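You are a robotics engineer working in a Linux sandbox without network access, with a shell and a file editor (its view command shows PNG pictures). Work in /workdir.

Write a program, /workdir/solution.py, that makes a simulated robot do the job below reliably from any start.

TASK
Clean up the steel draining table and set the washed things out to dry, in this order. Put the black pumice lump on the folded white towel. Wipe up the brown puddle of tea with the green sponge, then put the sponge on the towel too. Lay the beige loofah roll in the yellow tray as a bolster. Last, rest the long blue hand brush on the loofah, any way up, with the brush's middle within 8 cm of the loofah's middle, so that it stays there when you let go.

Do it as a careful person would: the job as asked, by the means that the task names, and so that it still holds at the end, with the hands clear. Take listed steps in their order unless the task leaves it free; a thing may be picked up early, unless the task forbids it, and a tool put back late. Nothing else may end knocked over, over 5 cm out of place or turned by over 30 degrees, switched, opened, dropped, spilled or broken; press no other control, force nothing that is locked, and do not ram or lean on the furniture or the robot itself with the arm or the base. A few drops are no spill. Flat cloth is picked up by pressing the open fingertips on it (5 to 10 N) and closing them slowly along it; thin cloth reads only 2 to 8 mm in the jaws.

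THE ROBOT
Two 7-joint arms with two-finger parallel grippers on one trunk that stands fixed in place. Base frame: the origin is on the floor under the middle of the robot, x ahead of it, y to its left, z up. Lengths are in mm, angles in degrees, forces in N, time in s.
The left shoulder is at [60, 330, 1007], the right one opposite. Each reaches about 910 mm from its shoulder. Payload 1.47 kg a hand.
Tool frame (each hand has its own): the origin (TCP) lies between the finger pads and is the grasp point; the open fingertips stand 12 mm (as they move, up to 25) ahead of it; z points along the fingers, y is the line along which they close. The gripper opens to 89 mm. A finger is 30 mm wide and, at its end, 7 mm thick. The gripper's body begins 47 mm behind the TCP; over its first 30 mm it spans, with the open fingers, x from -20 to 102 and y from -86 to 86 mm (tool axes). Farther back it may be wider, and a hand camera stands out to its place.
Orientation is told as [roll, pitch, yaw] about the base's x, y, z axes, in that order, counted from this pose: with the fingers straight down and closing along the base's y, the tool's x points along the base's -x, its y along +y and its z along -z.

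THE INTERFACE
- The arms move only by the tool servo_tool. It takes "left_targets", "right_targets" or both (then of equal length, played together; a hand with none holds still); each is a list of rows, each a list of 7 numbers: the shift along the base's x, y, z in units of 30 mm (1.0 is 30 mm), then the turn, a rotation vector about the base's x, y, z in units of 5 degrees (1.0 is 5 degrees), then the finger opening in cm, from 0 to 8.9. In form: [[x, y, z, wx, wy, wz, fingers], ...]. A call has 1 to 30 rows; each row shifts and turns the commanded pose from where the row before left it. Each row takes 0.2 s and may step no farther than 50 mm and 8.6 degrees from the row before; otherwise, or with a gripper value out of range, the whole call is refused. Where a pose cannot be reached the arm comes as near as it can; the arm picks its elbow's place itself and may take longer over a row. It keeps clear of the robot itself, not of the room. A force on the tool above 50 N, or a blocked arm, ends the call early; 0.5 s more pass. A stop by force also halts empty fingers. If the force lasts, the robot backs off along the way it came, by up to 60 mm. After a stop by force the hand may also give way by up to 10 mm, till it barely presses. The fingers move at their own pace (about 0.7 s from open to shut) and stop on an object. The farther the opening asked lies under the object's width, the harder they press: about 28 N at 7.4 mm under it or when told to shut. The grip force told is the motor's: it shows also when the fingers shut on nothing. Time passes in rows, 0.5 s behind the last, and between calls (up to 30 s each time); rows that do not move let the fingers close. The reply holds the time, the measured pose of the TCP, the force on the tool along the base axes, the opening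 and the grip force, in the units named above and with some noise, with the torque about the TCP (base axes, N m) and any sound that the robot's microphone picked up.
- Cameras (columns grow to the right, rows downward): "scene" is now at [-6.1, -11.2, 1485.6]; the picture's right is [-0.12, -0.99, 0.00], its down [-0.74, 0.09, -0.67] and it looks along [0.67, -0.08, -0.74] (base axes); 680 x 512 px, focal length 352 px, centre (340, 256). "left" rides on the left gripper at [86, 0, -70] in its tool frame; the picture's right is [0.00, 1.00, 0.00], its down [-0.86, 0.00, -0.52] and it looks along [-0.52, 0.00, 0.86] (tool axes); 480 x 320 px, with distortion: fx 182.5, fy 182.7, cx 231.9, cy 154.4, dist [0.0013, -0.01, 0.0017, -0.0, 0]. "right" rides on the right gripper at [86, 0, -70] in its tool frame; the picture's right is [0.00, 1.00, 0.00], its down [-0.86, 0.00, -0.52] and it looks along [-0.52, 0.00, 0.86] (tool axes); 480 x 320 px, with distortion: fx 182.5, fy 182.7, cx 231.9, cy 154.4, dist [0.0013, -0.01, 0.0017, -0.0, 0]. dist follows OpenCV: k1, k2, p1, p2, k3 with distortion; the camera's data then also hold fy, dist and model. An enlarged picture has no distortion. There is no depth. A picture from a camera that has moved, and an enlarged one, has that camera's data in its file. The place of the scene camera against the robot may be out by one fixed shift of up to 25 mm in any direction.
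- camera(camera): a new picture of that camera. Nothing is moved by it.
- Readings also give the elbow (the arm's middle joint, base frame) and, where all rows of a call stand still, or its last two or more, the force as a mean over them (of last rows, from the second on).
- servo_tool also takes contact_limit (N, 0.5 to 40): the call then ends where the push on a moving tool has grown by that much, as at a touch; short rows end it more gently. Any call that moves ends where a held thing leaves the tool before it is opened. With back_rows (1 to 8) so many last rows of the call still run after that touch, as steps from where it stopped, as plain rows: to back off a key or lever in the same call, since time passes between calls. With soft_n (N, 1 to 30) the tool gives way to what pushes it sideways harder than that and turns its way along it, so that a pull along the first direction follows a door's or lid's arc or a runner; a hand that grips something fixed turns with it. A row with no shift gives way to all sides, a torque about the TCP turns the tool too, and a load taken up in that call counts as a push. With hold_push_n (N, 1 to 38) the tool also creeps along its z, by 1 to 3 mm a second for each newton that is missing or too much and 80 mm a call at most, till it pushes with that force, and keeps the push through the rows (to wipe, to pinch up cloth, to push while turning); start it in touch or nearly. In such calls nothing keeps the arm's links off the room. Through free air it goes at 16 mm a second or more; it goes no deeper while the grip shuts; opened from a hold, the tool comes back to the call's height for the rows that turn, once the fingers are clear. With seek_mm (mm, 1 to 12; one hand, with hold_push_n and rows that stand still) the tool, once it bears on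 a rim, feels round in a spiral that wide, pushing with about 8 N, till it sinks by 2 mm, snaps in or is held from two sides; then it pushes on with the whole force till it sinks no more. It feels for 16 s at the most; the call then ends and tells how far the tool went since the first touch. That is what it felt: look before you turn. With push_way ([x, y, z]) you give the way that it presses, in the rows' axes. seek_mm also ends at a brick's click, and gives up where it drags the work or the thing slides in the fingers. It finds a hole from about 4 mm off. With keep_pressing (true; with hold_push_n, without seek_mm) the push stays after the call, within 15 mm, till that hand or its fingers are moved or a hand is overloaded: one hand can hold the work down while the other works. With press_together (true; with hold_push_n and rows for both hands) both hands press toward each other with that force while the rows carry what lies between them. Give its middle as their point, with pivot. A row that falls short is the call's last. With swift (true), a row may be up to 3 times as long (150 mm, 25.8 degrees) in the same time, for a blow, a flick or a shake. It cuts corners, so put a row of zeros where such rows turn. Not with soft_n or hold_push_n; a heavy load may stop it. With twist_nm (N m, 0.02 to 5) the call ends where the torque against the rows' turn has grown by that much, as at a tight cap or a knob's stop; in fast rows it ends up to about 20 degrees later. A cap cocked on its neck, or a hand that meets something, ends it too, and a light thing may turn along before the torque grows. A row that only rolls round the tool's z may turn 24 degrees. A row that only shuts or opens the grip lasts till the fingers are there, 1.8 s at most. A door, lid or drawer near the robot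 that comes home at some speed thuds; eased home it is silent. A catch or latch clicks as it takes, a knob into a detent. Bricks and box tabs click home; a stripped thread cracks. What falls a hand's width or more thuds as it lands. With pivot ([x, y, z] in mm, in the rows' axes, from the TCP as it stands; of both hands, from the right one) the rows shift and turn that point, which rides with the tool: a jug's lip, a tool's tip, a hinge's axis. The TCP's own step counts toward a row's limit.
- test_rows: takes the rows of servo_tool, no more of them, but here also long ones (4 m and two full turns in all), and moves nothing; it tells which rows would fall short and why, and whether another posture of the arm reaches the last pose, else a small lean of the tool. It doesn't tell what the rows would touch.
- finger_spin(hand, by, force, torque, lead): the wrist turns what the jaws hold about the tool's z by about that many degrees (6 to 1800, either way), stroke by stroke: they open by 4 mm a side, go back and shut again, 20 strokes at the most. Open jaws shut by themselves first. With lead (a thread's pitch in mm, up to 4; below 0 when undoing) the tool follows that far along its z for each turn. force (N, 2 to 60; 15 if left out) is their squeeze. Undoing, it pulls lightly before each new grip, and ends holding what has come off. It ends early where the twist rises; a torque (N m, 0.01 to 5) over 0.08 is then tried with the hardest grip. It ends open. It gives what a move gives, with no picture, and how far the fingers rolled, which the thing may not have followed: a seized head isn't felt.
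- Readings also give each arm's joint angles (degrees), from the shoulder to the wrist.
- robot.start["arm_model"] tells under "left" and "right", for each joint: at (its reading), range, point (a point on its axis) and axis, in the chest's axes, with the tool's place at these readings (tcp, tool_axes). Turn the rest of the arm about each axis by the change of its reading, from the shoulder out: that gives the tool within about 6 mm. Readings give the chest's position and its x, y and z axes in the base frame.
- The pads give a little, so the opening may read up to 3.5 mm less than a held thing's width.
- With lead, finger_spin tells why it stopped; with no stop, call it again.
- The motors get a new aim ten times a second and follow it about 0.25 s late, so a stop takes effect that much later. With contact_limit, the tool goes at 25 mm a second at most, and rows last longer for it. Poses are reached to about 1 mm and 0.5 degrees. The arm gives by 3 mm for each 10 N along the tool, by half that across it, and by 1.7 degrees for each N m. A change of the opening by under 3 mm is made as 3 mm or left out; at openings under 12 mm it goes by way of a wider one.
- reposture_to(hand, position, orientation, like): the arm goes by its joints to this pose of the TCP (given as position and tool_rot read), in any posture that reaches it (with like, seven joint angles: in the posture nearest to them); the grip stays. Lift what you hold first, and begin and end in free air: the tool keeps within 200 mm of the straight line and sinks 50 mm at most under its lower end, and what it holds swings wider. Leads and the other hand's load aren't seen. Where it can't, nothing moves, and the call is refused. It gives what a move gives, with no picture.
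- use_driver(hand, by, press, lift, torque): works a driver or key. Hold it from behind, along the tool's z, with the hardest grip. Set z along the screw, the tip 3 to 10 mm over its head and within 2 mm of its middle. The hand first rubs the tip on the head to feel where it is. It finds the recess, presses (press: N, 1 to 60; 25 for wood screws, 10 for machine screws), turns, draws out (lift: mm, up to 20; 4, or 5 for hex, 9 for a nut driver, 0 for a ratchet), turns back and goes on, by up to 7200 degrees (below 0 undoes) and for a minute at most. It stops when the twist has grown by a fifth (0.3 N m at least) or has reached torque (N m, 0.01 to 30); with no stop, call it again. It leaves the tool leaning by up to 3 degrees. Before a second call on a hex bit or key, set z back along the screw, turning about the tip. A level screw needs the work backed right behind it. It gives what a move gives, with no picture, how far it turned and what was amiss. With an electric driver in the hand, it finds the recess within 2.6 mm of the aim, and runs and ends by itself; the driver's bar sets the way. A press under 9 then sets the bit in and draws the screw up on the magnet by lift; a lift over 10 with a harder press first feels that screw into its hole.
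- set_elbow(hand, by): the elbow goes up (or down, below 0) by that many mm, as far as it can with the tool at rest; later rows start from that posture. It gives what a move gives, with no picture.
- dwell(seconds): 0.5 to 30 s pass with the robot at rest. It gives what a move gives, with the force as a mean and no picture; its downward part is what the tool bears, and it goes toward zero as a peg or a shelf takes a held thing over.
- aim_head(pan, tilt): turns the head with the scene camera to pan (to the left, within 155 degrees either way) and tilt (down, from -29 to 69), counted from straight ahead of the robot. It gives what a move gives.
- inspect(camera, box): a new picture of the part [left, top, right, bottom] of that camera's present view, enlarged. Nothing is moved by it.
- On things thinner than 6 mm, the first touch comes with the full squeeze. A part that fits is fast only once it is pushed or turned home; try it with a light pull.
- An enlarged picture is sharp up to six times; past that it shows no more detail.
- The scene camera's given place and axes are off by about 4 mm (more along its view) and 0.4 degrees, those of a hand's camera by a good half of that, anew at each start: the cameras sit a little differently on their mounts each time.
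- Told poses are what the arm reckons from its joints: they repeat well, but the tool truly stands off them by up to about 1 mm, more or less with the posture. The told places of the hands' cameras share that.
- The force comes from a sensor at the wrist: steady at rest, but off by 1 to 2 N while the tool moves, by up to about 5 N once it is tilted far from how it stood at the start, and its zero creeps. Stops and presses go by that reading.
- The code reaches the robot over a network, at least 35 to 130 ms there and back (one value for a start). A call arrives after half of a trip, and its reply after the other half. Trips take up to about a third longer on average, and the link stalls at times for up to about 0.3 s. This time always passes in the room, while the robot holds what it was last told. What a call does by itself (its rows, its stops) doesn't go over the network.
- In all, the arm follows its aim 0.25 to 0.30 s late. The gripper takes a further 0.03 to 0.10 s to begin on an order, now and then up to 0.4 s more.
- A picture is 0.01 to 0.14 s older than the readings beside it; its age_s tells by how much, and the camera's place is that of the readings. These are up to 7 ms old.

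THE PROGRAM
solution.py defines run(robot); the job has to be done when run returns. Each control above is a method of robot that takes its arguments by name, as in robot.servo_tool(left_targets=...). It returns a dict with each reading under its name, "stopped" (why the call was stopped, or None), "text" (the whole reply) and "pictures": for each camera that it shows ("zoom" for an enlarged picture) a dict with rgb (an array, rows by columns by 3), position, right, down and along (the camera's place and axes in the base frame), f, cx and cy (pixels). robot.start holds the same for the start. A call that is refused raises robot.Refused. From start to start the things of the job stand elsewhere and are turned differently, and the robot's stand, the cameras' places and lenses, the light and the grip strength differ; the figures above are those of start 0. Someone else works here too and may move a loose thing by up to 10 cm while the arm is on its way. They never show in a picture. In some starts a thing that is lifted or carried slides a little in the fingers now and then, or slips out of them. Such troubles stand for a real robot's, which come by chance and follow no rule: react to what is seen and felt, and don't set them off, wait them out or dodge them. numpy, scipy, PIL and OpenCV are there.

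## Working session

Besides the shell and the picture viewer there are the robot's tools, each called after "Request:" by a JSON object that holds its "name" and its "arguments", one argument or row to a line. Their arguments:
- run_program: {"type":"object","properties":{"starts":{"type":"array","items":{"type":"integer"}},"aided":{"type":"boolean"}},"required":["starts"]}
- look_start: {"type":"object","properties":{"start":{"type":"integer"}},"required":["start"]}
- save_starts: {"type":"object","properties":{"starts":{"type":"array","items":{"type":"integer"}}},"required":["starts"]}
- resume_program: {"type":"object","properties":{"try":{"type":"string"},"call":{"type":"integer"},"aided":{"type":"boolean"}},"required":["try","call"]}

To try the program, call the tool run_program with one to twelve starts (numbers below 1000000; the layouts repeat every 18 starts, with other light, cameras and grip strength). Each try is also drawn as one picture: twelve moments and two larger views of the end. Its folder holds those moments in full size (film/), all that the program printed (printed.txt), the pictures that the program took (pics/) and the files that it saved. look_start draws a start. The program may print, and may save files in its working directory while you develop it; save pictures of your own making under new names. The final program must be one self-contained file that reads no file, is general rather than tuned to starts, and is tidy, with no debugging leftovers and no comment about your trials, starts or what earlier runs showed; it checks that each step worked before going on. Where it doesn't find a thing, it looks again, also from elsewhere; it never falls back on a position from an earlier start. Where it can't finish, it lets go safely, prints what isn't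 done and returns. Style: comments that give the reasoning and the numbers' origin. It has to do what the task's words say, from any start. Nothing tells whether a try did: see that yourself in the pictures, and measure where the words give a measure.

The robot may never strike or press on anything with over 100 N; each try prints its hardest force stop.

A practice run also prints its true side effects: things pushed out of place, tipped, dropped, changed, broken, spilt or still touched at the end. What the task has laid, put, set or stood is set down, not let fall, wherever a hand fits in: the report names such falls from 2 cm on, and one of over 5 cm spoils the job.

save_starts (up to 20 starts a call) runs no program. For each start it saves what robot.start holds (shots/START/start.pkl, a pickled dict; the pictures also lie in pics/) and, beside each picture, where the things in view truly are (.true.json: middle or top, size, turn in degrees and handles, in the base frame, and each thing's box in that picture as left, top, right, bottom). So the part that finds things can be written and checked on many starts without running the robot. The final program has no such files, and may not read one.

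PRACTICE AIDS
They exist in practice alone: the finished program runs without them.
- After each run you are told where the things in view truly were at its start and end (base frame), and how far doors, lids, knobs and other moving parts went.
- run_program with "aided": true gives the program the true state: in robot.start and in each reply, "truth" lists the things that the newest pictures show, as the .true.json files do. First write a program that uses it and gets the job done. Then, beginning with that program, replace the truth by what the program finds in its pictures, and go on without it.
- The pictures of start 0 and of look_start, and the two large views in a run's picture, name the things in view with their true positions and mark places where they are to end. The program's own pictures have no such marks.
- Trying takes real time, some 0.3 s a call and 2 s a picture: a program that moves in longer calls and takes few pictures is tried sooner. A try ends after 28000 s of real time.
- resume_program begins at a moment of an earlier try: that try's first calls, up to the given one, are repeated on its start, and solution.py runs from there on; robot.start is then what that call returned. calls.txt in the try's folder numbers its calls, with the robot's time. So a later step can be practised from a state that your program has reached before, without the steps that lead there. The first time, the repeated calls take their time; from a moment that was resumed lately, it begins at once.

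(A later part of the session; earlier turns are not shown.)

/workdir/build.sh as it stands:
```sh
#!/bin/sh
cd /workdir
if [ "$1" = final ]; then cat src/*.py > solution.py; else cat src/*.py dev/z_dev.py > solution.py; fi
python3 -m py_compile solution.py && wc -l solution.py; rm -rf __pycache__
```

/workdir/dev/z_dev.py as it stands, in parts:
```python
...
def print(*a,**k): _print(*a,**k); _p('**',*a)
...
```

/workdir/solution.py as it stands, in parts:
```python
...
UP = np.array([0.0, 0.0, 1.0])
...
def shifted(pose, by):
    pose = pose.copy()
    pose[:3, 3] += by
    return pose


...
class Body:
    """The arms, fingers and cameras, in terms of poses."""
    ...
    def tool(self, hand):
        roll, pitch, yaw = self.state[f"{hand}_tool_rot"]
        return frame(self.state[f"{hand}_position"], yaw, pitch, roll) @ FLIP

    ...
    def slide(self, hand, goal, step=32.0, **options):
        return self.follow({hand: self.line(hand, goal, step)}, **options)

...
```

View /workdir/v/ba1.png

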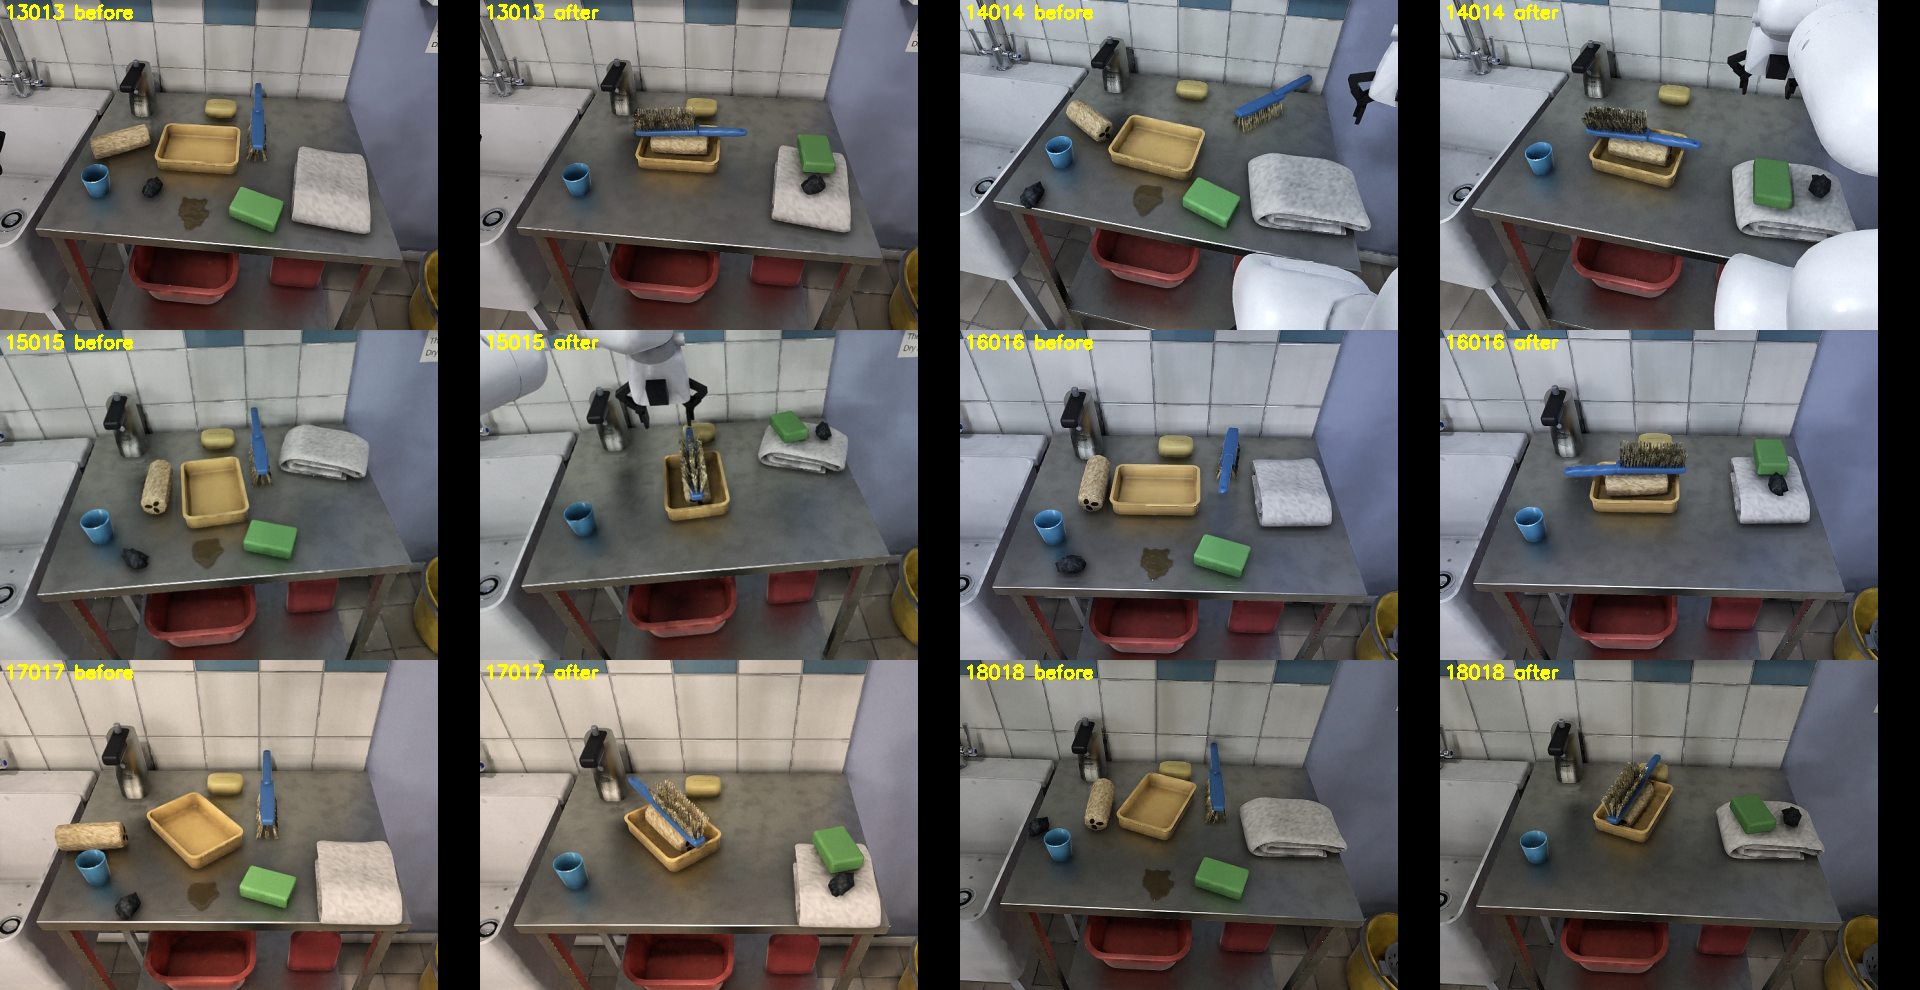

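View /workdir/v/ba2.png

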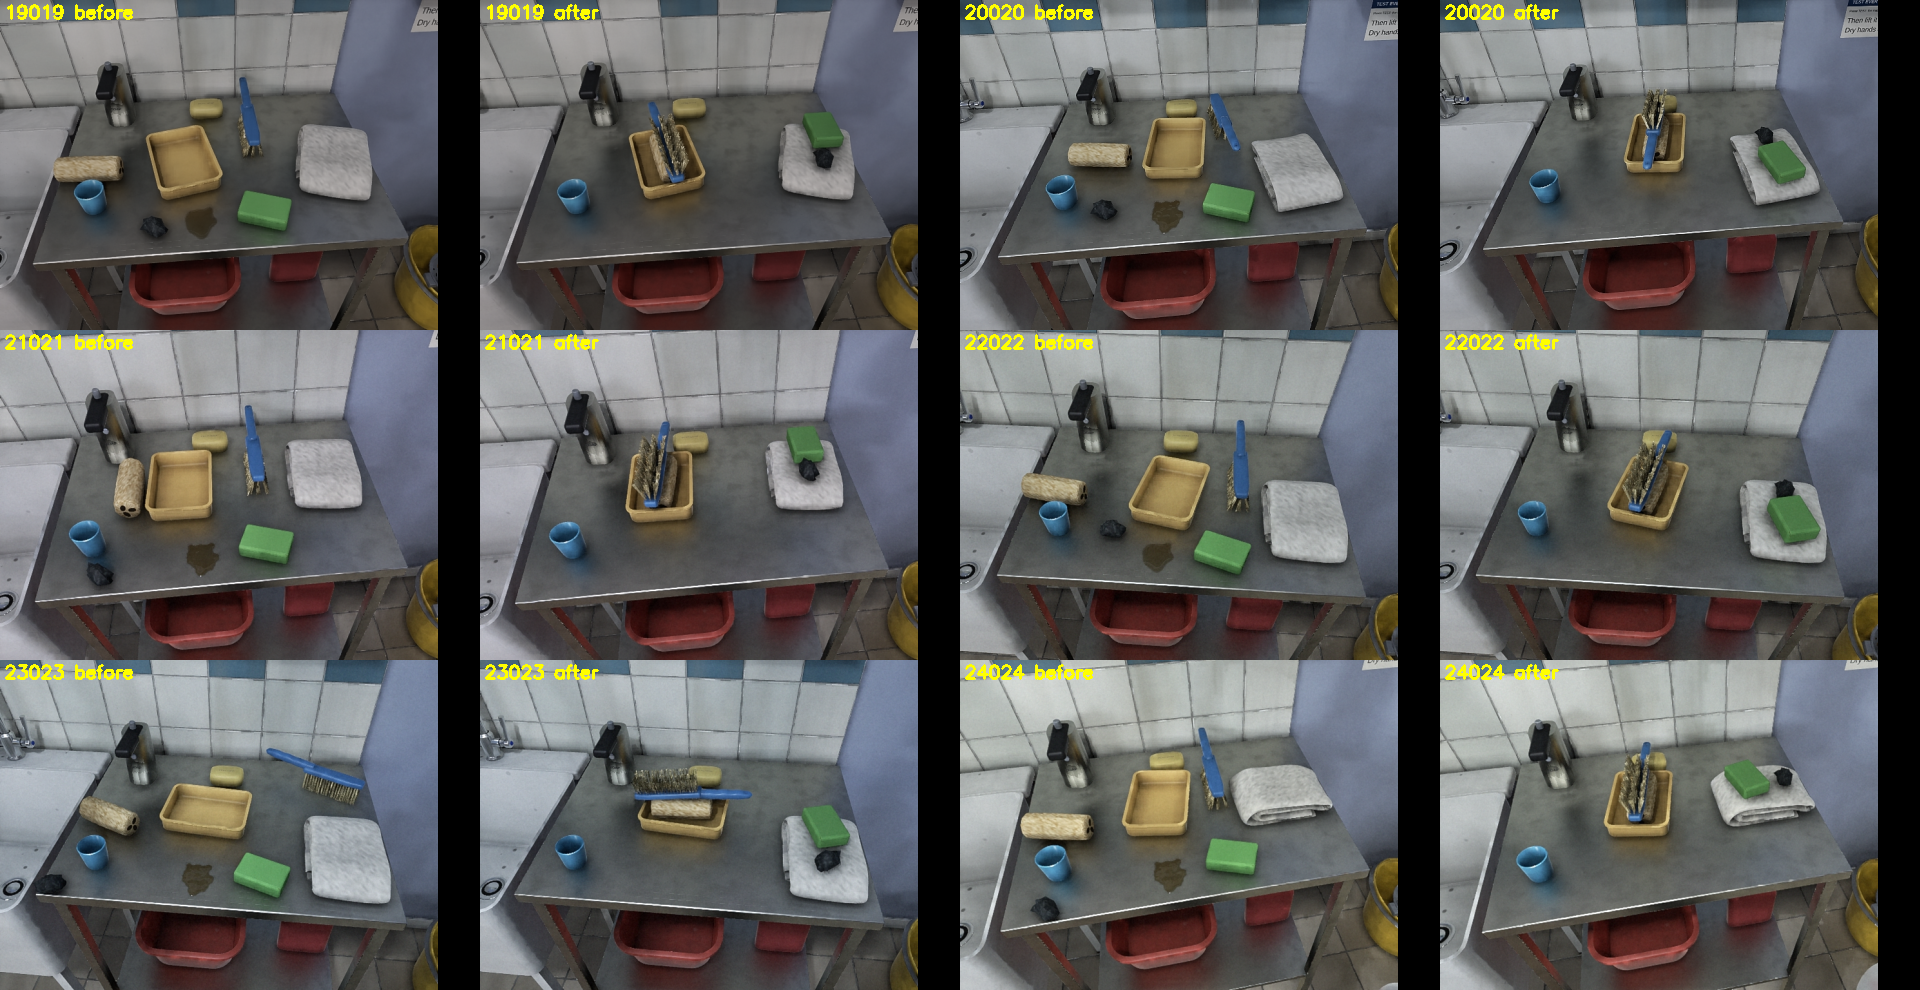

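Request:
{"name": "run_program", "arguments": {
  "starts": [25025,26026,27027,28028,29029,30030,31031,32032,33033,34034,35035,36036]
}}

```text
start 25025: the program ran to its end; ended at 321 s after 181 calls; force stops 0; side effects: none; picture: runs/057_start25025/film.png
truly, at the start (base frame, mm): pumice lump middle [560.0, 232.0, 874.0], turned -18.0 degrees; folded hand towel middle [611.0, -250.0, 887.0], turned 180.0 degrees; sponge middle [500.0, -70.0, 876.0]; loofah middle [711.0, 230.0, 891.0], turned 180.0 degrees; pocket finds tray inside top [736.0, 67.0, 864.0], turned 1.0 degrees; hand brush middle [831.0, -101.0, 899.0], turned -172.0 degrees; dosing cup middle [557.0, 300.0, 888.0], turned 180.0 degrees
truly, at the end (base frame, mm): pumice lump middle [655.0, -256.0, 929.0], turned -4.0 degrees; folded hand towel middle [611.0, -250.0, 887.0], turned 180.0 degrees; sponge middle [559.0, -259.0, 931.0]; loofah middle [733.0, 61.0, 895.0], turned 179.0 degrees; hand brush middle [761.0, 62.0, 954.0], turned -179.0 degrees; dosing cup middle [557.0, 300.0, 888.0], turned 180.0 degrees
truly, parts that move: sensor soap dispenser power button slides from 0 (shut) to 3 (open) mm: -0 at the start, -0 to -0 on the way, -0 at the end; sensor soap dispenser pump rod slides from 0 (shut) to 13 (open) mm: -0 at the start, -0 to -0 on the way, -0 at the end
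Trying again: no way was found to move the pumice.
All done.

start 26026: the program ran to its end; ended at 283 s after 158 calls; force stops 0; side effects: none; picture: runs/057_start26026/film.png
truly, at the start (base frame, mm): pumice lump middle [516.0, 121.0, 874.0], turned -173.0 degrees; folded hand towel middle [702.0, -298.0, 887.0], turned -180.0 degrees; sponge middle [550.0, -120.0, 876.0]; loofah middle [762.0, 180.0, 891.0], turned 180.0 degrees; pocket finds tray inside top [721.0, 12.0, 864.0], turned -178.0 degrees; hand brush middle [873.0, -120.0, 899.0], turned 180.0 degrees; dosing cup middle [608.0, 250.0, 888.0], turned 180.0 degrees
truly, at the end (base frame, mm): pumice lump middle [656.0, -299.0, 929.0], turned 178.0 degrees; folded hand towel middle [702.0, -298.0, 887.0], turned -180.0 degrees; sponge middle [749.0, -303.0, 931.0]; loofah middle [719.0, 19.0, 895.0], turned 179.0 degrees; hand brush middle [740.0, 17.0, 954.0], turned 178.0 degrees; dosing cup middle [608.0, 250.0, 888.0], turned 180.0 degrees
truly, parts that move: sensor soap dispenser power button slides from 0 (shut) to 3 (open) mm: -0 at the start, -0 to -0 on the way, -0 at the end; sensor soap dispenser pump rod slides from 0 (shut) to 13 (open) mm: -0 at the start, -0 to -0 on the way, -0 at the end
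All done.

start 27027: the program ran to its end; ended at 280 s after 153 calls; force stops 0; side effects: none; picture: runs/057_start27027/film.png
truly, at the start (base frame, mm): pumice lump middle [547.0, 166.0, 874.0], turned -37.0 degrees; folded hand towel middle [643.0, -270.0, 887.0], turned -164.0 degrees; sponge middle [500.0, -70.0, 876.0]; loofah middle [699.0, 258.0, 891.0], turned -73.0 degrees; pocket finds tray inside top [709.0, 50.0, 864.0], turned 180.0 degrees; hand brush middle [814.0, -70.0, 899.0], turned 180.0 degrees; dosing cup middle [549.0, 300.0, 888.0], turned 180.0 degrees
truly, at the end (base frame, mm): pumice lump middle [691.0, -260.0, 929.0], turned 0.0 degrees; folded hand towel middle [643.0, -270.0, 887.0], turned -164.0 degrees; sponge middle [595.0, -286.0, 931.0]; loofah middle [707.0, 49.0, 895.0], turned -1.0 degrees; hand brush middle [734.0, 48.0, 954.0], turned 180.0 degrees; dosing cup middle [549.0, 300.0, 888.0], turned 180.0 degrees
truly, parts that move: sensor soap dispenser power button slides from 0 (shut) to 3 (open) mm: -0 at the start, -0 to -0 on the way, -0 at the end; sensor soap dispenser pump rod slides from 0 (shut) to 13 (open) mm: -0 at the start, -0 to -0 on the way, -0 at the end; cold tap turns from 0 (shut) to 85 (open) degrees: -0 at the start, -0 to -0 on the way, -0 at the end; tap spout turns from 0 (shut) to 60 (open) degrees: 0 at the start, 0 to 0 on the way, 0 at the end
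All done.

start 28028: the program ran to its end; ended at 286 s after 149 calls; force stops 0; side effects: none; picture: runs/057_start28028/film.png
truly, at the start (base frame, mm): pumice lump middle [560.0, 173.0, 874.0], turned 102.0 degrees; folded hand towel middle [741.0, -306.0, 887.0], turned -21.0 degrees; sponge middle [500.0, -120.0, 876.0]; loofah middle [685.0, 183.0, 891.0], turned 175.0 degrees; pocket finds tray inside top [713.0, 18.0, 864.0], turned -5.0 degrees; hand brush middle [788.0, -129.0, 899.0], turned 1.0 degrees; dosing cup middle [563.0, 250.0, 888.0], turned 180.0 degrees
truly, at the end (base frame, mm): pumice lump middle [703.0, -285.0, 929.0], turned 21.0 degrees; folded hand towel middle [741.0, -306.0, 887.0], turned -21.0 degrees; sponge middle [786.0, -320.0, 931.0]; loofah middle [712.0, 14.0, 895.0], turned 175.0 degrees; hand brush middle [685.0, 17.0, 954.0], turned -6.0 degrees; dosing cup middle [563.0, 250.0, 888.0], turned 180.0 degrees
truly, parts that move: sensor soap dispenser pump rod slides from 0 (shut) to 13 (open) mm: -0 at the start, -0 to -0 on the way, -0 at the end; sensor soap dispenser power button slides from 0 (shut) to 3 (open) mm: -0 at the start, -0 to -0 on the way, -0 at the end
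All done.

start 29029: the program ran to its end; ended at 319 s after 170 calls; force stops 0; side effects: none; picture: runs/057_start29029/film.png
truly, at the start (base frame, mm): pumice lump middle [444.0, 289.0, 874.0], turned -61.0 degrees; folded hand towel middle [570.0, -250.0, 887.0], turned 180.0 degrees; sponge middle [500.0, -70.0, 876.0]; loofah middle [664.0, 321.0, 891.0], turned 77.0 degrees; pocket finds tray inside top [660.0, 80.0, 864.0], turned -90.0 degrees; hand brush middle [781.0, -70.0, 899.0], turned 180.0 degrees; dosing cup middle [516.0, 300.0, 888.0], turned 180.0 degrees; pocket finds tray middle [660.0, 80.0, 880.0], turned -90.0 degrees
truly, at the end (base frame, mm): pumice lump middle [619.0, -259.0, 929.0], turned 176.0 degrees; folded hand towel middle [570.0, -250.0, 887.0], turned 180.0 degrees; sponge middle [521.0, -256.0, 931.0]; loofah middle [662.0, 80.0, 895.0], turned -90.0 degrees; pocket finds tray inside top [660.0, 80.0, 864.0], turned -90.0 degrees; hand brush middle [662.0, 60.0, 954.0], turned 90.0 degrees; dosing cup middle [516.0, 300.0, 888.0], turned 180.0 degrees
truly, parts that move: sensor soap dispenser power button slides from 0 (shut) to 3 (open) mm: -0 at the start, -0 to -0 on the way, -0 at the end; sensor soap dispenser pump rod slides from 0 (shut) to 13 (open) mm: -0 at the start, -0 to -0 on the way, -0 at the end; cold tap turns from 0 (shut) to 85 (open) degrees: -0 at the start, -0 to -0 on the way, -0 at the end
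All done.

start 30030: the program ran to its end; ended at 297 s after 151 calls; force stops 0; side effects: none; picture: runs/057_start30030/film.png
truly, at the start (base frame, mm): pumice lump middle [593.0, 107.0, 874.0], turned 120.0 degrees; folded hand towel middle [687.0, -247.0, 887.0], turned -172.0 degrees; sponge middle [500.0, -70.0, 876.0]; loofah middle [681.0, 296.0, 891.0], turned 72.0 degrees; pocket finds tray inside top [712.0, 80.0, 864.0], turned -90.0 degrees; hand brush middle [754.0, -92.0, 899.0], turned 6.0 degrees; dosing cup middle [568.0, 300.0, 888.0], turned 180.0 degrees; pocket finds tray middle [712.0, 80.0, 880.0], turned -90.0 degrees
truly, at the end (base frame, mm): pumice lump middle [629.0, -253.0, 929.0], turned -179.0 degrees; folded hand towel middle [687.0, -247.0, 887.0], turned -172.0 degrees; sponge middle [727.0, -247.0, 931.0]; loofah middle [711.0, 79.0, 895.0], turned -83.0 degrees; pocket finds tray inside top [712.0, 80.0, 864.0], turned -90.0 degrees; hand brush middle [709.0, 103.0, 954.0], turned -83.0 degrees; dosing cup middle [568.0, 300.0, 888.0], turned 180.0 degrees
truly, parts that move: sensor soap dispenser power button slides from 0 (shut) to 3 (open) mm: -0 at the start, -0 to -0 on the way, -0 at the end; sensor soap dispenser pump rod slides from 0 (shut) to 13 (open) mm: -0 at the start, -0 to -0 on the way, -0 at the end; cold tap turns from 0 (shut) to 85 (open) degrees: -0 at the start, -0 to -0 on the way, -0 at the end
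All done.

start 31031: the program ran to its end; ended at 288 s after 152 calls; force stops 0; side effects: none; picture: runs/057_start31031/film.png
truly, at the start (base frame, mm): pumice lump middle [544.0, 224.0, 874.0], turned -15.0 degrees; folded hand towel middle [584.0, -192.0, 887.0], turned -9.0 degrees; sponge middle [500.0, -20.0, 876.0]; loofah middle [674.0, 338.0, 891.0], turned 118.0 degrees; pocket finds tray inside top [678.0, 130.0, 864.0], turned -90.0 degrees; hand brush middle [799.0, -20.0, 899.0], turned 180.0 degrees; dosing cup middle [534.0, 350.0, 888.0], turned 180.0 degrees; pocket finds tray middle [678.0, 130.0, 880.0], turned -90.0 degrees
truly, at the end (base frame, mm): pumice lump middle [535.0, -184.0, 929.0], turned -49.0 degrees; folded hand towel middle [584.0, -192.0, 887.0], turned -9.0 degrees; sponge middle [631.0, -203.0, 931.0]; loofah middle [682.0, 131.0, 895.0], turned 89.0 degrees; pocket finds tray inside top [678.0, 130.0, 864.0], turned -90.0 degrees; hand brush middle [682.0, 100.0, 954.0], turned 90.0 degrees; dosing cup middle [534.0, 350.0, 888.0], turned 180.0 degrees
truly, parts that move: sensor soap dispenser power button slides from 0 (shut) to 3 (open) mm: -0 at the start, -0 to -0 on the way, -0 at the end; sensor soap dispenser pump rod slides from 0 (shut) to 13 (open) mm: -0 at the start, -0 to -0 on the way, -0 at the end; cold tap turns from 0 (shut) to 85 (open) degrees: -0 at the start, -0 to -0 on the way, -0 at the end; tap spout turns from 0 (shut) to 60 (open) degrees: 0 at the start, 0 to 0 on the way, 0 at the end
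All done.

start 32032: the program ran to its end; ended at 361 s after 179 calls; force stops 0; side effects: none; picture: runs/057_start32032/film.png
truly, at the start (base frame, mm): pumice lump middle [569.0, -54.0, 874.0], turned 132.0 degrees; folded hand towel middle [243.0, -549.0, 887.0], turned -130.0 degrees; sponge middle [340.0, -368.0, 876.0]; loofah middle [713.0, -245.0, 891.0], turned 11.0 degrees; pocket finds tray inside top [538.0, -354.0, 864.0], turned -141.0 degrees; hand brush middle [497.0, -713.0, 899.0], turned 90.0 degrees; pocket finds tray middle [538.0, -354.0, 880.0], turned -141.0 degrees
truly, at the end (base frame, mm): pumice lump middle [216.0, -590.0, 929.0], turned 121.0 degrees; folded hand towel middle [243.0, -549.0, 887.0], turned -130.0 degrees; sponge middle [276.0, -511.0, 931.0]; loofah middle [539.0, -353.0, 895.0], turned 39.0 degrees; pocket finds tray inside top [538.0, -354.0, 864.0], turned -141.0 degrees; hand brush middle [523.0, -367.0, 954.0], turned 39.0 degrees
truly, parts that move: sensor soap dispenser power button slides from 0 (shut) to 3 (open) mm: -0 at the start, -0 to -0 on the way, -0 at the end; sensor soap dispenser pump rod slides from 0 (shut) to 13 (open) mm: -0 at the start, -0 to -0 on the way, -0 at the end; cold tap turns from 0 (shut) to 85 (open) degrees: -0 at the start, -0 to -0 on the way, -0 at the end
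All done.

start 33033: the program ran to its end; ended at 295 s after 160 calls; force stops 0; side effects: none; picture: runs/057_start33033/film.png
truly, at the start (base frame, mm): pumice lump middle [479.0, 217.0, 874.0], turned -128.0 degrees; folded hand towel middle [789.0, -249.0, 887.0], turned -109.0 degrees; sponge middle [500.0, -70.0, 876.0]; loofah middle [683.0, 186.0, 891.0], turned -1.0 degrees; pocket finds tray inside top [663.0, 52.0, 864.0], turned 5.0 degrees; hand brush middle [824.0, -70.0, 899.0], turned 180.0 degrees; dosing cup middle [559.0, 300.0, 888.0], turned 180.0 degrees; pocket finds tray middle [663.0, 52.0, 880.0], turned 5.0 degrees
truly, at the end (base frame, mm): pumice lump middle [788.0, -296.0, 929.0], turned 174.0 degrees; folded hand towel middle [789.0, -249.0, 887.0], turned -109.0 degrees; sponge middle [812.0, -204.0, 931.0]; loofah middle [662.0, 45.0, 895.0], turned 0.0 degrees; hand brush middle [689.0, 48.0, 954.0], turned -179.0 degrees; dosing cup middle [559.0, 300.0, 888.0], turned 180.0 degrees
truly, parts that move: sensor soap dispenser power button slides from 0 (shut) to 3 (open) mm: -0 at the start, -0 to -0 on the way, -0 at the end; sensor soap dispenser pump rod slides from 0 (shut) to 13 (open) mm: -0 at the start, -0 to -0 on the way, -0 at the end
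All done.

start 34034: the program ran to its end; ended at 321 s after 167 calls; force stops 0; side effects: none; picture: runs/057_start34034/film.png
truly, at the start (base frame, mm): pumice lump middle [470.0, 243.0, 874.0], turned -74.0 degrees; folded hand towel middle [714.0, -242.0, 887.0], turned 1.0 degrees; sponge middle [500.0, -70.0, 876.0]; loofah middle [711.0, 230.0, 891.0], turned 180.0 degrees; pocket finds tray inside top [701.0, 80.0, 864.0], turned -90.0 degrees; hand brush middle [777.0, -93.0, 899.0], turned -9.0 degrees; dosing cup middle [557.0, 300.0, 888.0], turned 180.0 degrees
truly, at the end (base frame, mm): pumice lump middle [662.0, -235.0, 929.0], turned -165.0 degrees; folded hand towel middle [714.0, -242.0, 887.0], turned 1.0 degrees; sponge middle [758.0, -237.0, 931.0]; loofah middle [702.0, 84.0, 895.0], turned 99.0 degrees; pocket finds tray inside top [701.0, 80.0, 864.0], turned -90.0 degrees; hand brush middle [700.0, 116.0, 954.0], turned -81.0 degrees; dosing cup middle [557.0, 300.0, 888.0], turned 180.0 degrees
truly, parts that move: sensor soap dispenser power button slides from 0 (shut) to 3 (open) mm: -0 at the start, -0 to -0 on the way, -0 at the end; sensor soap dispenser pump rod slides from 0 (shut) to 13 (open) mm: -0 at the start, -0 to -0 on the way, -0 at the end; cold tap turns from 0 (shut) to 85 (open) degrees: -0 at the start, -0 to -0 on the way, -0 at the end
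All done.

start 35035: the program ran to its end; ended at 305 s after 167 calls; force stops 0; side effects: none; picture: runs/057_start35035/film.png
truly, at the start (base frame, mm): pumice lump middle [500.0, 266.0, 874.0], turned 157.0 degrees; folded hand towel middle [571.0, -208.0, 887.0], turned -2.0 degrees; sponge middle [550.0, -20.0, 876.0]; loofah middle [690.0, 381.0, 891.0], turned 93.0 degrees; pocket finds tray inside top [729.0, 151.0, 864.0], turned 40.0 degrees; hand brush middle [854.0, -20.0, 899.0], turned 180.0 degrees; dosing cup middle [589.0, 350.0, 888.0], turned 180.0 degrees; pocket finds tray middle [729.0, 151.0, 880.0], turned 40.0 degrees
truly, at the end (base frame, mm): pumice lump middle [518.0, -208.0, 929.0], turned 133.0 degrees; folded hand towel middle [571.0, -208.0, 887.0], turned -2.0 degrees; sponge middle [610.0, -207.0, 931.0]; loofah middle [729.0, 152.0, 895.0], turned -140.0 degrees; hand brush middle [753.0, 172.0, 954.0], turned -140.0 degrees; dosing cup middle [589.0, 350.0, 888.0], turned 180.0 degrees
truly, parts that move: sensor soap dispenser power button slides from 0 (shut) to 3 (open) mm: -0 at the start, -0 to -0 on the way, -0 at the end; sensor soap dispenser pump rod slides from 0 (shut) to 13 (open) mm: -0 at the start, -0 to -0 on the way, -0 at the end; cold tap turns from 0 (shut) to 85 (open) degrees: -0 at the start, -0 to -0 on the way, -0 at the end; tap spout turns from 0 (shut) to 60 (open) degrees: 0 at the start, 0 to 0 on the way, 0 at the end
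All done.

start 36036: the program ran to its end; ended at 272 s after 167 calls; force stops 0; side effects: none; picture: runs/057_start36036/film.png
truly, at the start (base frame, mm): pumice lump middle [646.0, 326.0, 874.0], turned 147.0 degrees; folded hand towel middle [666.0, -302.0, 887.0], turned -88.0 degrees; sponge middle [500.0, -120.0, 876.0]; loofah middle [719.0, 180.0, 891.0], turned 180.0 degrees; pocket finds tray inside top [735.0, 31.0, 864.0], turned -20.0 degrees; hand brush middle [830.0, -120.0, 899.0], turned 180.0 degrees; dosing cup middle [565.0, 250.0, 888.0], turned 180.0 degrees
truly, at the end (base frame, mm): pumice lump middle [583.0, 129.0, 874.0], turned 148.0 degrees; folded hand towel middle [666.0, -302.0, 887.0], turned -88.0 degrees; sponge middle [500.0, -120.0, 876.0]; loofah middle [719.0, 180.0, 891.0], turned 180.0 degrees; pocket finds tray inside top [735.0, 31.0, 864.0], turned -20.0 degrees; hand brush middle [830.0, -120.0, 899.0], turned 180.0 degrees; dosing cup middle [565.0, 250.0, 888.0], turned 180.0 degrees
truly, parts that move: sensor soap dispenser power button slides from 0 (shut) to 3 (open) mm: -0 at the start, -0 to -0 on the way, -0 at the end; sensor soap dispenser pump rod slides from 0 (shut) to 13 (open) mm: -0 at the start, -0 to -0 on the way, -0 at the end; tap spout turns from 0 (shut) to 60 (open) degrees: 0 at the start, 0 to 0 on the way, 0 at the end; cold tap turns from 0 (shut) to 85 (open) degrees: -0 at the start, -0 to -0 on the way, -0 at the end
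Trying again: the pumice met something on its way down.
Trying again: the pumice met something on its way down.
Trying again: the pumice met something on its way down.
Trying again: the pumice met something on its way down.
Trying again: the pumice met something on its way down.
Trying again: the pumice met something on its way down.
Trying again: the pumice met something on its way down.
Trying again: the pumice met something on its way down.
Trying again: the pumice met something on its way down.
Trying again: the pumice met something on its way down.
Giving up: again and again the pumice met something on its way down.
Trying again: the pumice met something on its way down.
Trying again: the pumice met something on its way down.
Trying again: the pumice met something on its way down.
Trying again: the pumice met something on its way down.
Trying again: the pumice met something on its way down.
Trying again: the pumice met something on its way down.
Not done: put the pumice on the towel; wipe up the tea; put the sponge on the towel; lay the loofah in the tray; rest the brush on the loofah.
```

View /workdir/runs/057_start36036/film.png

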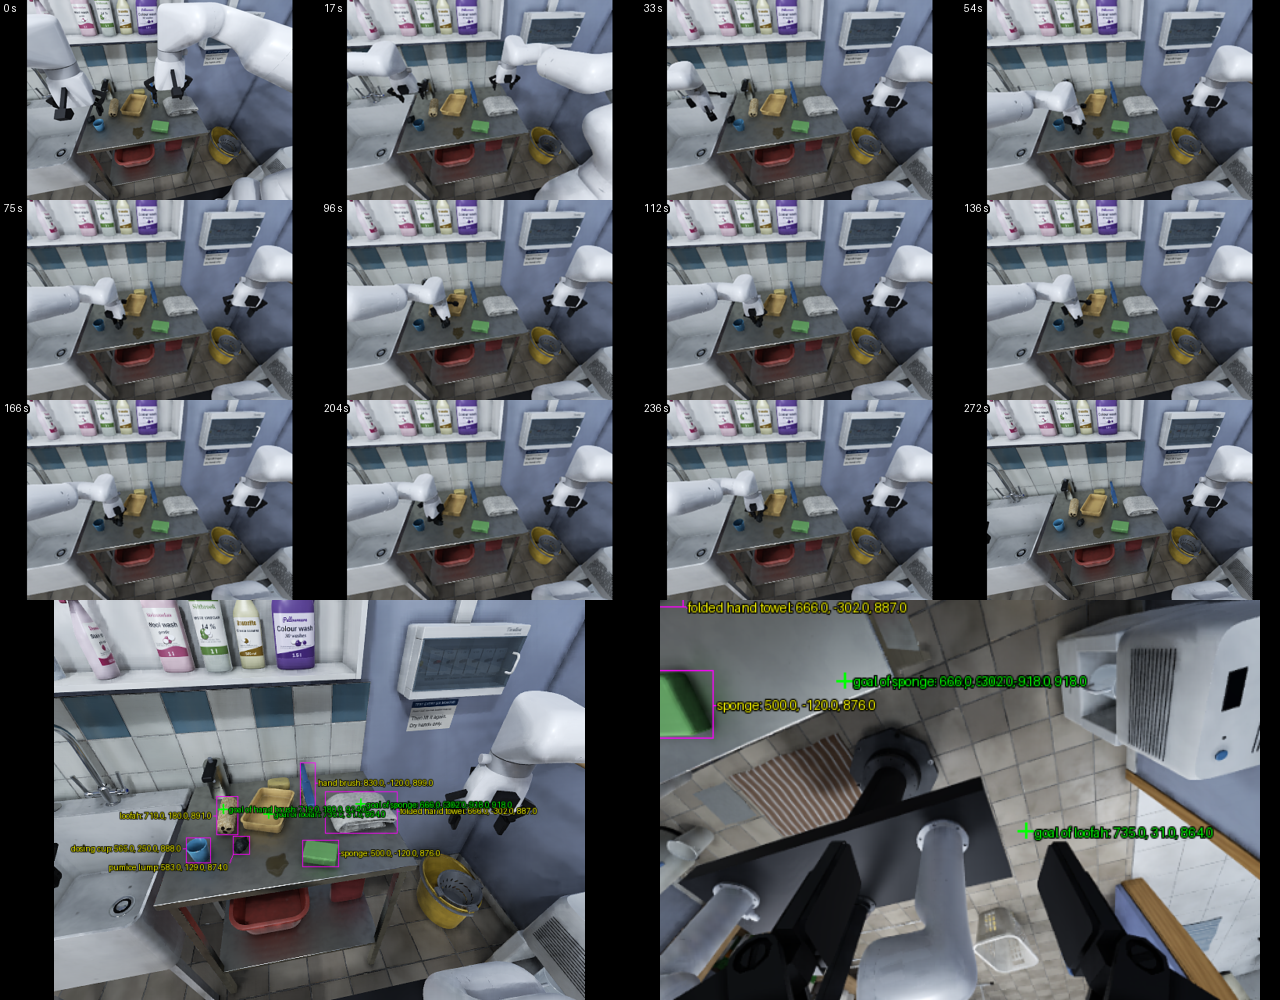

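```bash
cd /workdir; head -60 runs/057_start36036/calls.txt | tr '\n' ';' | cut -c1-1500; echo; ls runs/057_start36036/pics | grep png | head -40 | tr '\n' ' '
```

```text
1 3.4 s servo_tool;2 4.5 s set_elbow;3 7.2 s servo_tool;4 8.2 s set_elbow;5 10.8 s servo_tool;6 10.9 s camera;7 12.2 s inspect;8 14.7 s servo_tool;9 16.9 s servo_tool;10 18.6 s servo_tool;11 18.7 s camera;12 18.8 s camera;13 24.9 s servo_tool;14 26.5 s servo_tool;15 27.6 s servo_tool;16 27.7 s inspect;17 32.7 s servo_tool;18 34.6 s servo_tool;19 34.7 s inspect;20 34.8 s camera;21 37.6 s servo_tool;22 39.3 s servo_tool;23 42.5 s servo_tool;24 44.0 s servo_tool;25 46.3 s servo_tool;26 49.4 s servo_tool;27 50.8 s servo_tool;28 50.9 s inspect;29 51.1 s camera;30 53.8 s servo_tool;31 55.8 s servo_tool;32 56.7 s servo_tool;33 56.8 s inspect;34 57.0 s camera;35 61.1 s servo_tool;36 61.2 s inspect;37 61.3 s camera;38 63.8 s servo_tool;39 65.8 s servo_tool;40 67.6 s servo_tool;41 67.7 s inspect;42 67.9 s camera;43 72.1 s servo_tool;44 72.2 s inspect;45 72.4 s camera;46 75.0 s servo_tool;47 77.0 s servo_tool;48 78.6 s servo_tool;49 78.7 s inspect;50 78.9 s camera;51 83.2 s servo_tool;52 83.3 s inspect;53 83.4 s camera;54 85.8 s servo_tool;55 87.9 s servo_tool;56 89.7 s servo_tool;57 89.8 s inspect;58 90.0 s camera;59 93.4 s servo_tool;60 93.5 s inspect;

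000_left.png 000_right.png 000_scene.png 007_scene.png 008_zoom.png 013_left.png 014_right.png 019_zoom.png 023_zoom.png 024_left.png 034_zoom.png 035_left.png 040_zoom.png 041_left.png 044_zoom.png 045_left.png 050_zoom.png 051_left.png 053_zoom.png 054_left.png 059_zoom.png 060_left.png 063_zoom.png 064_left.png 069_zoom.png 070_left.png 072_zoom.png 073_left.png 078_zoom.png 079_left.png 082_zoom.png 083_left.png 088_zoom.png 089_left.png 091_zoom.png 092_left.png 097_zoom.png 098_left.png 101_zoom.png 102_left.png 
```

```bash
cd /workdir; ./build.sh; cat dev/t14.py; cat dev/t39.py
```

```text
1964 solution.py
# replay all recorded looks with the present World.update, carrying the belief along; print errors
exec(open('/workdir/dev/rp.py').read())
import time
def replay(n,lo=0,hi=9999,show=True):
    r=Run(n); w=None; prev=None
    for L in r.looks:
        if 'after' not in L or not lo<=L['call']<=hi: continue
        _,V=r.look(L['call']+1)
        if w is None: w=World(L['table']); w.poses=dict(L['poses'])
        for nm in list(w.poses):
            if nm not in L['poses']: w.lose(nm)
        if prev and prev['held'] and prev['held']!=L['held'] and prev['held'] in L['poses']: w.poses[prev['held']]=L['poses'][prev['held']]
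        if L['held']:
            w.poses[L['held']]=L['after'][L['held']]
            for v in V: v.hide(covering(L['held'],w.poses[L['held']]))
        t=time.time(); w.update(V,L['held']); out=[]
        for nm in SHAPES:
            if nm not in w.poses: out.append(nm[:3]+'--'); continue
            P=w.poses[nm]; tag=nm[:3]+('#' if nm==L['held'] else '' if nm in w.fresh else '?')+('!' if nm in w.exact else '')
            if nm in L['truth']:
                T=L['truth'][nm]; d=P[:3,3]-T[0]; dy=wrap(bearing(P[:3,0])-T[1],SHAPES[nm].period) if nm!='cup' else 0
                if np.abs(d).max()>5 or abs(dy)>(4 if nm!='pumice' else 14): tag+='(%.0f,%.0f,%.0f|%.0f)'%(*d,dy)
            out.append(tag)
        print(L['call']+1,len(V),' '.join(out),'%.1fs'%(time.time()-t)); prev=L
if __name__=='__main__':
    a=sys.argv[1:]; replay(a[0],*map(int,a[1:]))
import pickle,sys,numpy as np
exec(open('/workdir/dev/rp.py').read())
n=sys.argv[1]; lo,hi=int(sys.argv[2]),int(sys.argv[3]); hand=sys.argv[4] if len(sys.argv)>4 else 'right'
R=pickle.load(open('/workdir/runs/%s/rec.pkl'%n,'rb')); T=R['looks'][0]['table']
print('table yaw',bearing(T[:3,0]),'shoulder',local(T,SHOULDER[hand]).round())
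for i,(c,kw,k) in enumerate(R['log'],1):
    if lo<=i<=hi and (hand+'_targets' in kw or kw.get('hand')==hand):
        print(i,c,len(kw.get(hand+'_targets',[])),'tcp',local(T,np.array(k[hand+'_position'])).round(),'rot',np.round(k[hand+'_tool_rot']),'elb',local(T,np.array(k[hand+'_elbow'])).round(),'j',np.round(k[hand+'_joint angles']),(k.get('stopped') or '')[:70])
```

Request:
{"name": "run_program", "arguments": {
  "starts": [36036,25025],
  "aided": true
}}

```text
start 36036: the program ran to its end; ended at 324 s after 175 calls; force stops 0; side effects: none; picture: runs/058_start36036/film.png
truly, at the start (base frame, mm): pumice lump middle [646.0, 326.0, 874.0], turned 147.0 degrees; folded hand towel middle [666.0, -302.0, 887.0], turned -88.0 degrees; sponge middle [500.0, -120.0, 876.0]; loofah middle [719.0, 180.0, 891.0], turned 180.0 degrees; pocket finds tray inside top [735.0, 31.0, 864.0], turned -20.0 degrees; hand brush middle [830.0, -120.0, 899.0], turned 180.0 degrees; dosing cup middle [565.0, 250.0, 888.0], turned 180.0 degrees
truly, at the end (base frame, mm): pumice lump middle [657.0, -343.0, 929.0], turned 176.0 degrees; folded hand towel middle [666.0, -302.0, 887.0], turned -88.0 degrees; sponge middle [666.0, -248.0, 931.0]; loofah middle [735.0, 29.0, 895.0], turned 160.0 degrees; hand brush middle [757.0, 22.0, 954.0], turned 160.0 degrees; dosing cup middle [565.0, 250.0, 888.0], turned 180.0 degrees
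truly, parts that move: sensor soap dispenser power button slides from 0 (shut) to 3 (open) mm: -0 at the start, -0 to -0 on the way, -0 at the end; sensor soap dispenser pump rod slides from 0 (shut) to 13 (open) mm: -0 at the start, -0 to -0 on the way, -0 at the end; tap spout turns from 0 (shut) to 60 (open) degrees: 0 at the start, 0 to 0 on the way, 0 at the end; cold tap turns from 0 (shut) to 85 (open) degrees: -0 at the start, -0 to -0 on the way, -0 at the end
All done.
cpu 44 s, sim 324 s, 175 calls

start 25025: the program ran to its end; ended at 312 s after 176 calls; force stops 0; side effects: none; picture: runs/058_start25025/film.png
truly, at the start (base frame, mm): pumice lump middle [560.0, 232.0, 874.0], turned -18.0 degrees; folded hand towel middle [611.0, -250.0, 887.0], turned 180.0 degrees; sponge middle [500.0, -70.0, 876.0]; loofah middle [711.0, 230.0, 891.0], turned 180.0 degrees; pocket finds tray inside top [736.0, 67.0, 864.0], turned 1.0 degrees; hand brush middle [831.0, -101.0, 899.0], turned -172.0 degrees; dosing cup middle [557.0, 300.0, 888.0], turned 180.0 degrees
truly, at the end (base frame, mm): pumice lump middle [655.0, -258.0, 929.0], turned -3.0 degrees; folded hand towel middle [611.0, -250.0, 887.0], turned 180.0 degrees; sponge middle [561.0, -259.0, 931.0]; loofah middle [738.0, 62.0, 895.0], turned 179.0 degrees; hand brush middle [765.0, 60.0, 954.0], turned 180.0 degrees; dosing cup middle [557.0, 300.0, 888.0], turned 180.0 degrees
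truly, parts that move: sensor soap dispenser power button slides from 0 (shut) to 3 (open) mm: -0 at the start, -0 to -0 on the way, -0 at the end; sensor soap dispenser pump rod slides from 0 (shut) to 13 (open) mm: -0 at the start, -0 to -0 on the way, -0 at the end
All done.
cpu 37 s, sim 312 s, 176 calls
```

```bash
cd /workdir; head -42 runs/058_start36036/trace.txt | cut -c1-190; cat > dev/probe.py <<'EOF'


def run(robot):
    body = Body(robot)
    def show(tag):
        s = body.state
        print(tag, 't', s['time_s'], 'pos', s['left_position'], 'rot', s['left_tool_rot'], 'F', s['left_wrist_force'], 'w', s['left_opening'], s['left_grasp_force'], 'j', s['left_joint angles'], '|', s.get('stopped'))
    show('start')
    body.opening['left'] = 25
    top = body.tool('left')
    for step, limit in ((5, 4), (5, 4), (5, 6), (2, 2.5)):
        body.slide('left', shifted(top, -28 * UP), step=step, contact_limit=limit); show('down %s %s' % (step, limit))
        body.slide('left', top); show('up')
EOF
cat src/*.py dev/probe.py > solution.py
```

```text
[  6   9.8]   see 1 spo(9,1,0|-2) cup(13,7,-0|0) bru(12,-1,0|-0) tra(10,4,0|-1) soa(918,-11,878)80 dis(878,234,938)1 tow(13,4,0|-2) loo(14,5,-0|-0) pum(20,0,0|0)
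[ 11  17.4]   see 3 spo cup bru tra soa(9,-3,0|-14) dis tow(-0,6,0|-2) loo pum
[ 15  26.2]   see 1 spo cup bru tra soa(9,-3,0|-14) dis tow(-0,6,0|-2) loo pum
[ 15  26.2]   tea [(1160, -196, 49)]
[ 15  26.2] route pumice 9.9 L[x-3 w57 lean0 st521 tw-84 b102] table L[x-3 w57 lean0 st428 tw-7 b104] (507,133,874)
[ 19  32.8]   see 2 spo cup bru tra soa(9,-3,0|-14) dis tow(-0,6,0|-2) loo pum
[ 20  35.5]   fingers left 89 -> 88.8, 0.1 N (642,326,984)
[ 23  41.9]   fingers left 25 -> 59.2, 27.9 N (643,326,884)
[ 24  44.1] route pumice 7.4 L[x-3 w57 lean0 st522 tw-89 b102] table L[x-3 w57 lean0 st428 tw-7 b104] (507,133,874)
[ 28  48.8]   see 2 spo cup bru tra soa(9,-3,0|-14) dis? tow(-0,6,0|-2) loo? pum#(2,1,0|0)
[ 31  56.5]   touch gap 0.5
[ 32  59.1]   fingers left 77 -> 77.6, 0.0 N (504,132,884)
[ 35  61.8]   see 2 spo cup bru tra soa(9,-3,0|-14) dis? tow(-0,6,0|-2) loo? pum->[505, 132, 874]
[ 35  61.8] route pumice 0.4 R[x-6 w39 lean12 st531 tw-30 b91] towel R[x-6 w39 lean12 st501 tw1 b96] (666,-344,928)
[ 46  79.1]   see 2 spo cup(1,6,-0|0) bru? tra? soa?(9,-3,0|-14) dis? tow?(-0,6,0|-2) loo? pum
[ 47  82.7]   fingers right 73 -> 72.8, 0.1 N (481,126,987)
[ 50  89.1]   fingers right 25 -> 38.4, 28.0 N (502,130,888)
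[ 51  91.3] route pumice 0.0 R[x-6 w39 lean12 st530 tw-30 b91] towel R[x-6 w39 lean12 st501 tw1 b96] (666,-344,928)
[ 56  97.3]   see 2 spo cup(1,6,-0|0) bru tra soa(9,-3,0|-14) dis tow(-0,6,0|-2) loo pum#(8,-1,-1|0)
[ 59 105.5]   touch gap 0.6
[ 60 108.3]   fingers right 76 -> 76.4, 0.0 N (660,-342,943)
[ 63 111.0]   see 2 spo cup(1,6,-0|0) bru tra soa(9,-3,0|-14) dis tow(-0,6,0|-2) loo pum->[657, -343, 929]
[ 63 111.0] route sponge 0.2 R[x-2 w66 lean12 st390 tw47 b97] towel R[x-2 w66 lean12 st511 tw8 b96] (666,-248,930)
[ 67 117.6]   see 2 spo cup(1,6,-0|0) bru tra soa(9,-3,0|-14) dis tow?(-0,6,0|-2) loo pum?
[ 68 120.6]   fingers right 89 -> 88.8, 0.2 N (489,-140,988)
[ 71 127.3]   fingers right 42 -> 45.2, 9.4 N (502,-122,893)
[ 74 129.6]   see 2 spo#(-0,-1,8|-0) cup(1,6,-0|0) bru tra soa(9,-3,0|-14) dis tow?(-0,6,0|-2) loo pum?
[ 77 139.8]   touch gap 5.5
[ 82 153.2]   touch gap 5.8
[ 87 163.5]   see 1 spo#(0,0,8|0) cup(1,6,-0|0) bru tra soa(9,-3,0|-14) dis tow?(-0,6,0|-2) loo pum?
[ 88 163.5]   tea []
[ 88 163.5] route sponge 0.0 R[x-2 w66 lean12 st399 tw-13 b110] towel R[x-2 w66 lean12 st511 tw8 b96] (666,-248,930)
[ 91 166.9]   see 2 spo#(-0,0,7|0) cup(1,6,-0|0) bru tra soa(9,-3,0|-14) dis tow(-0,6,0|-2) loo pum(7,-6,-1|0)
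[ 94 174.5]   touch gap 7.0
[ 95 177.3]   fingers right 86 -> 84.8, 0.1 N (664,-249,951)
[ 98 180.0]   see 2 spo->[666, -248, 931] cup(1,6,-0|0) bru tra soa(9,-3,0|-14) dis tow?(-0,6,0|-2) loo pum
[ 98 180.0] route loofah 2.4 L[x6 w61 lean35 st468 tw13 b66] tray L[x6 w61 lean32 st539 tw4 b68] (733,32,894)
[104 191.4]   see 2 spo cup(1,6,-0|0) bru tra soa(9,-3,0|-14) dis(-10,-1,0|2) tow(-0,6,0|-2) loo pum
[105 194.7]   fingers left 89 -> 88.3, 0.1 N (658,205,981)
[108 201.0]   fingers left 52 -> 61.6, 24.1 N (709,182,900)
[109 203.3] route loofah 0.6 L[x6 w61 lean35 st468 tw13 b66] tray L[x6 w61 lean32 st538 tw5 b68] (730,30,894)
[113 211.1]   see 2 spo cup(1,6,-0|0) bru tra soa(2,-1,0|-10) dis?(-10,-1,0|2) tow(-0,6,0|-2) loo#(-4,0,-0|-0) pum
```

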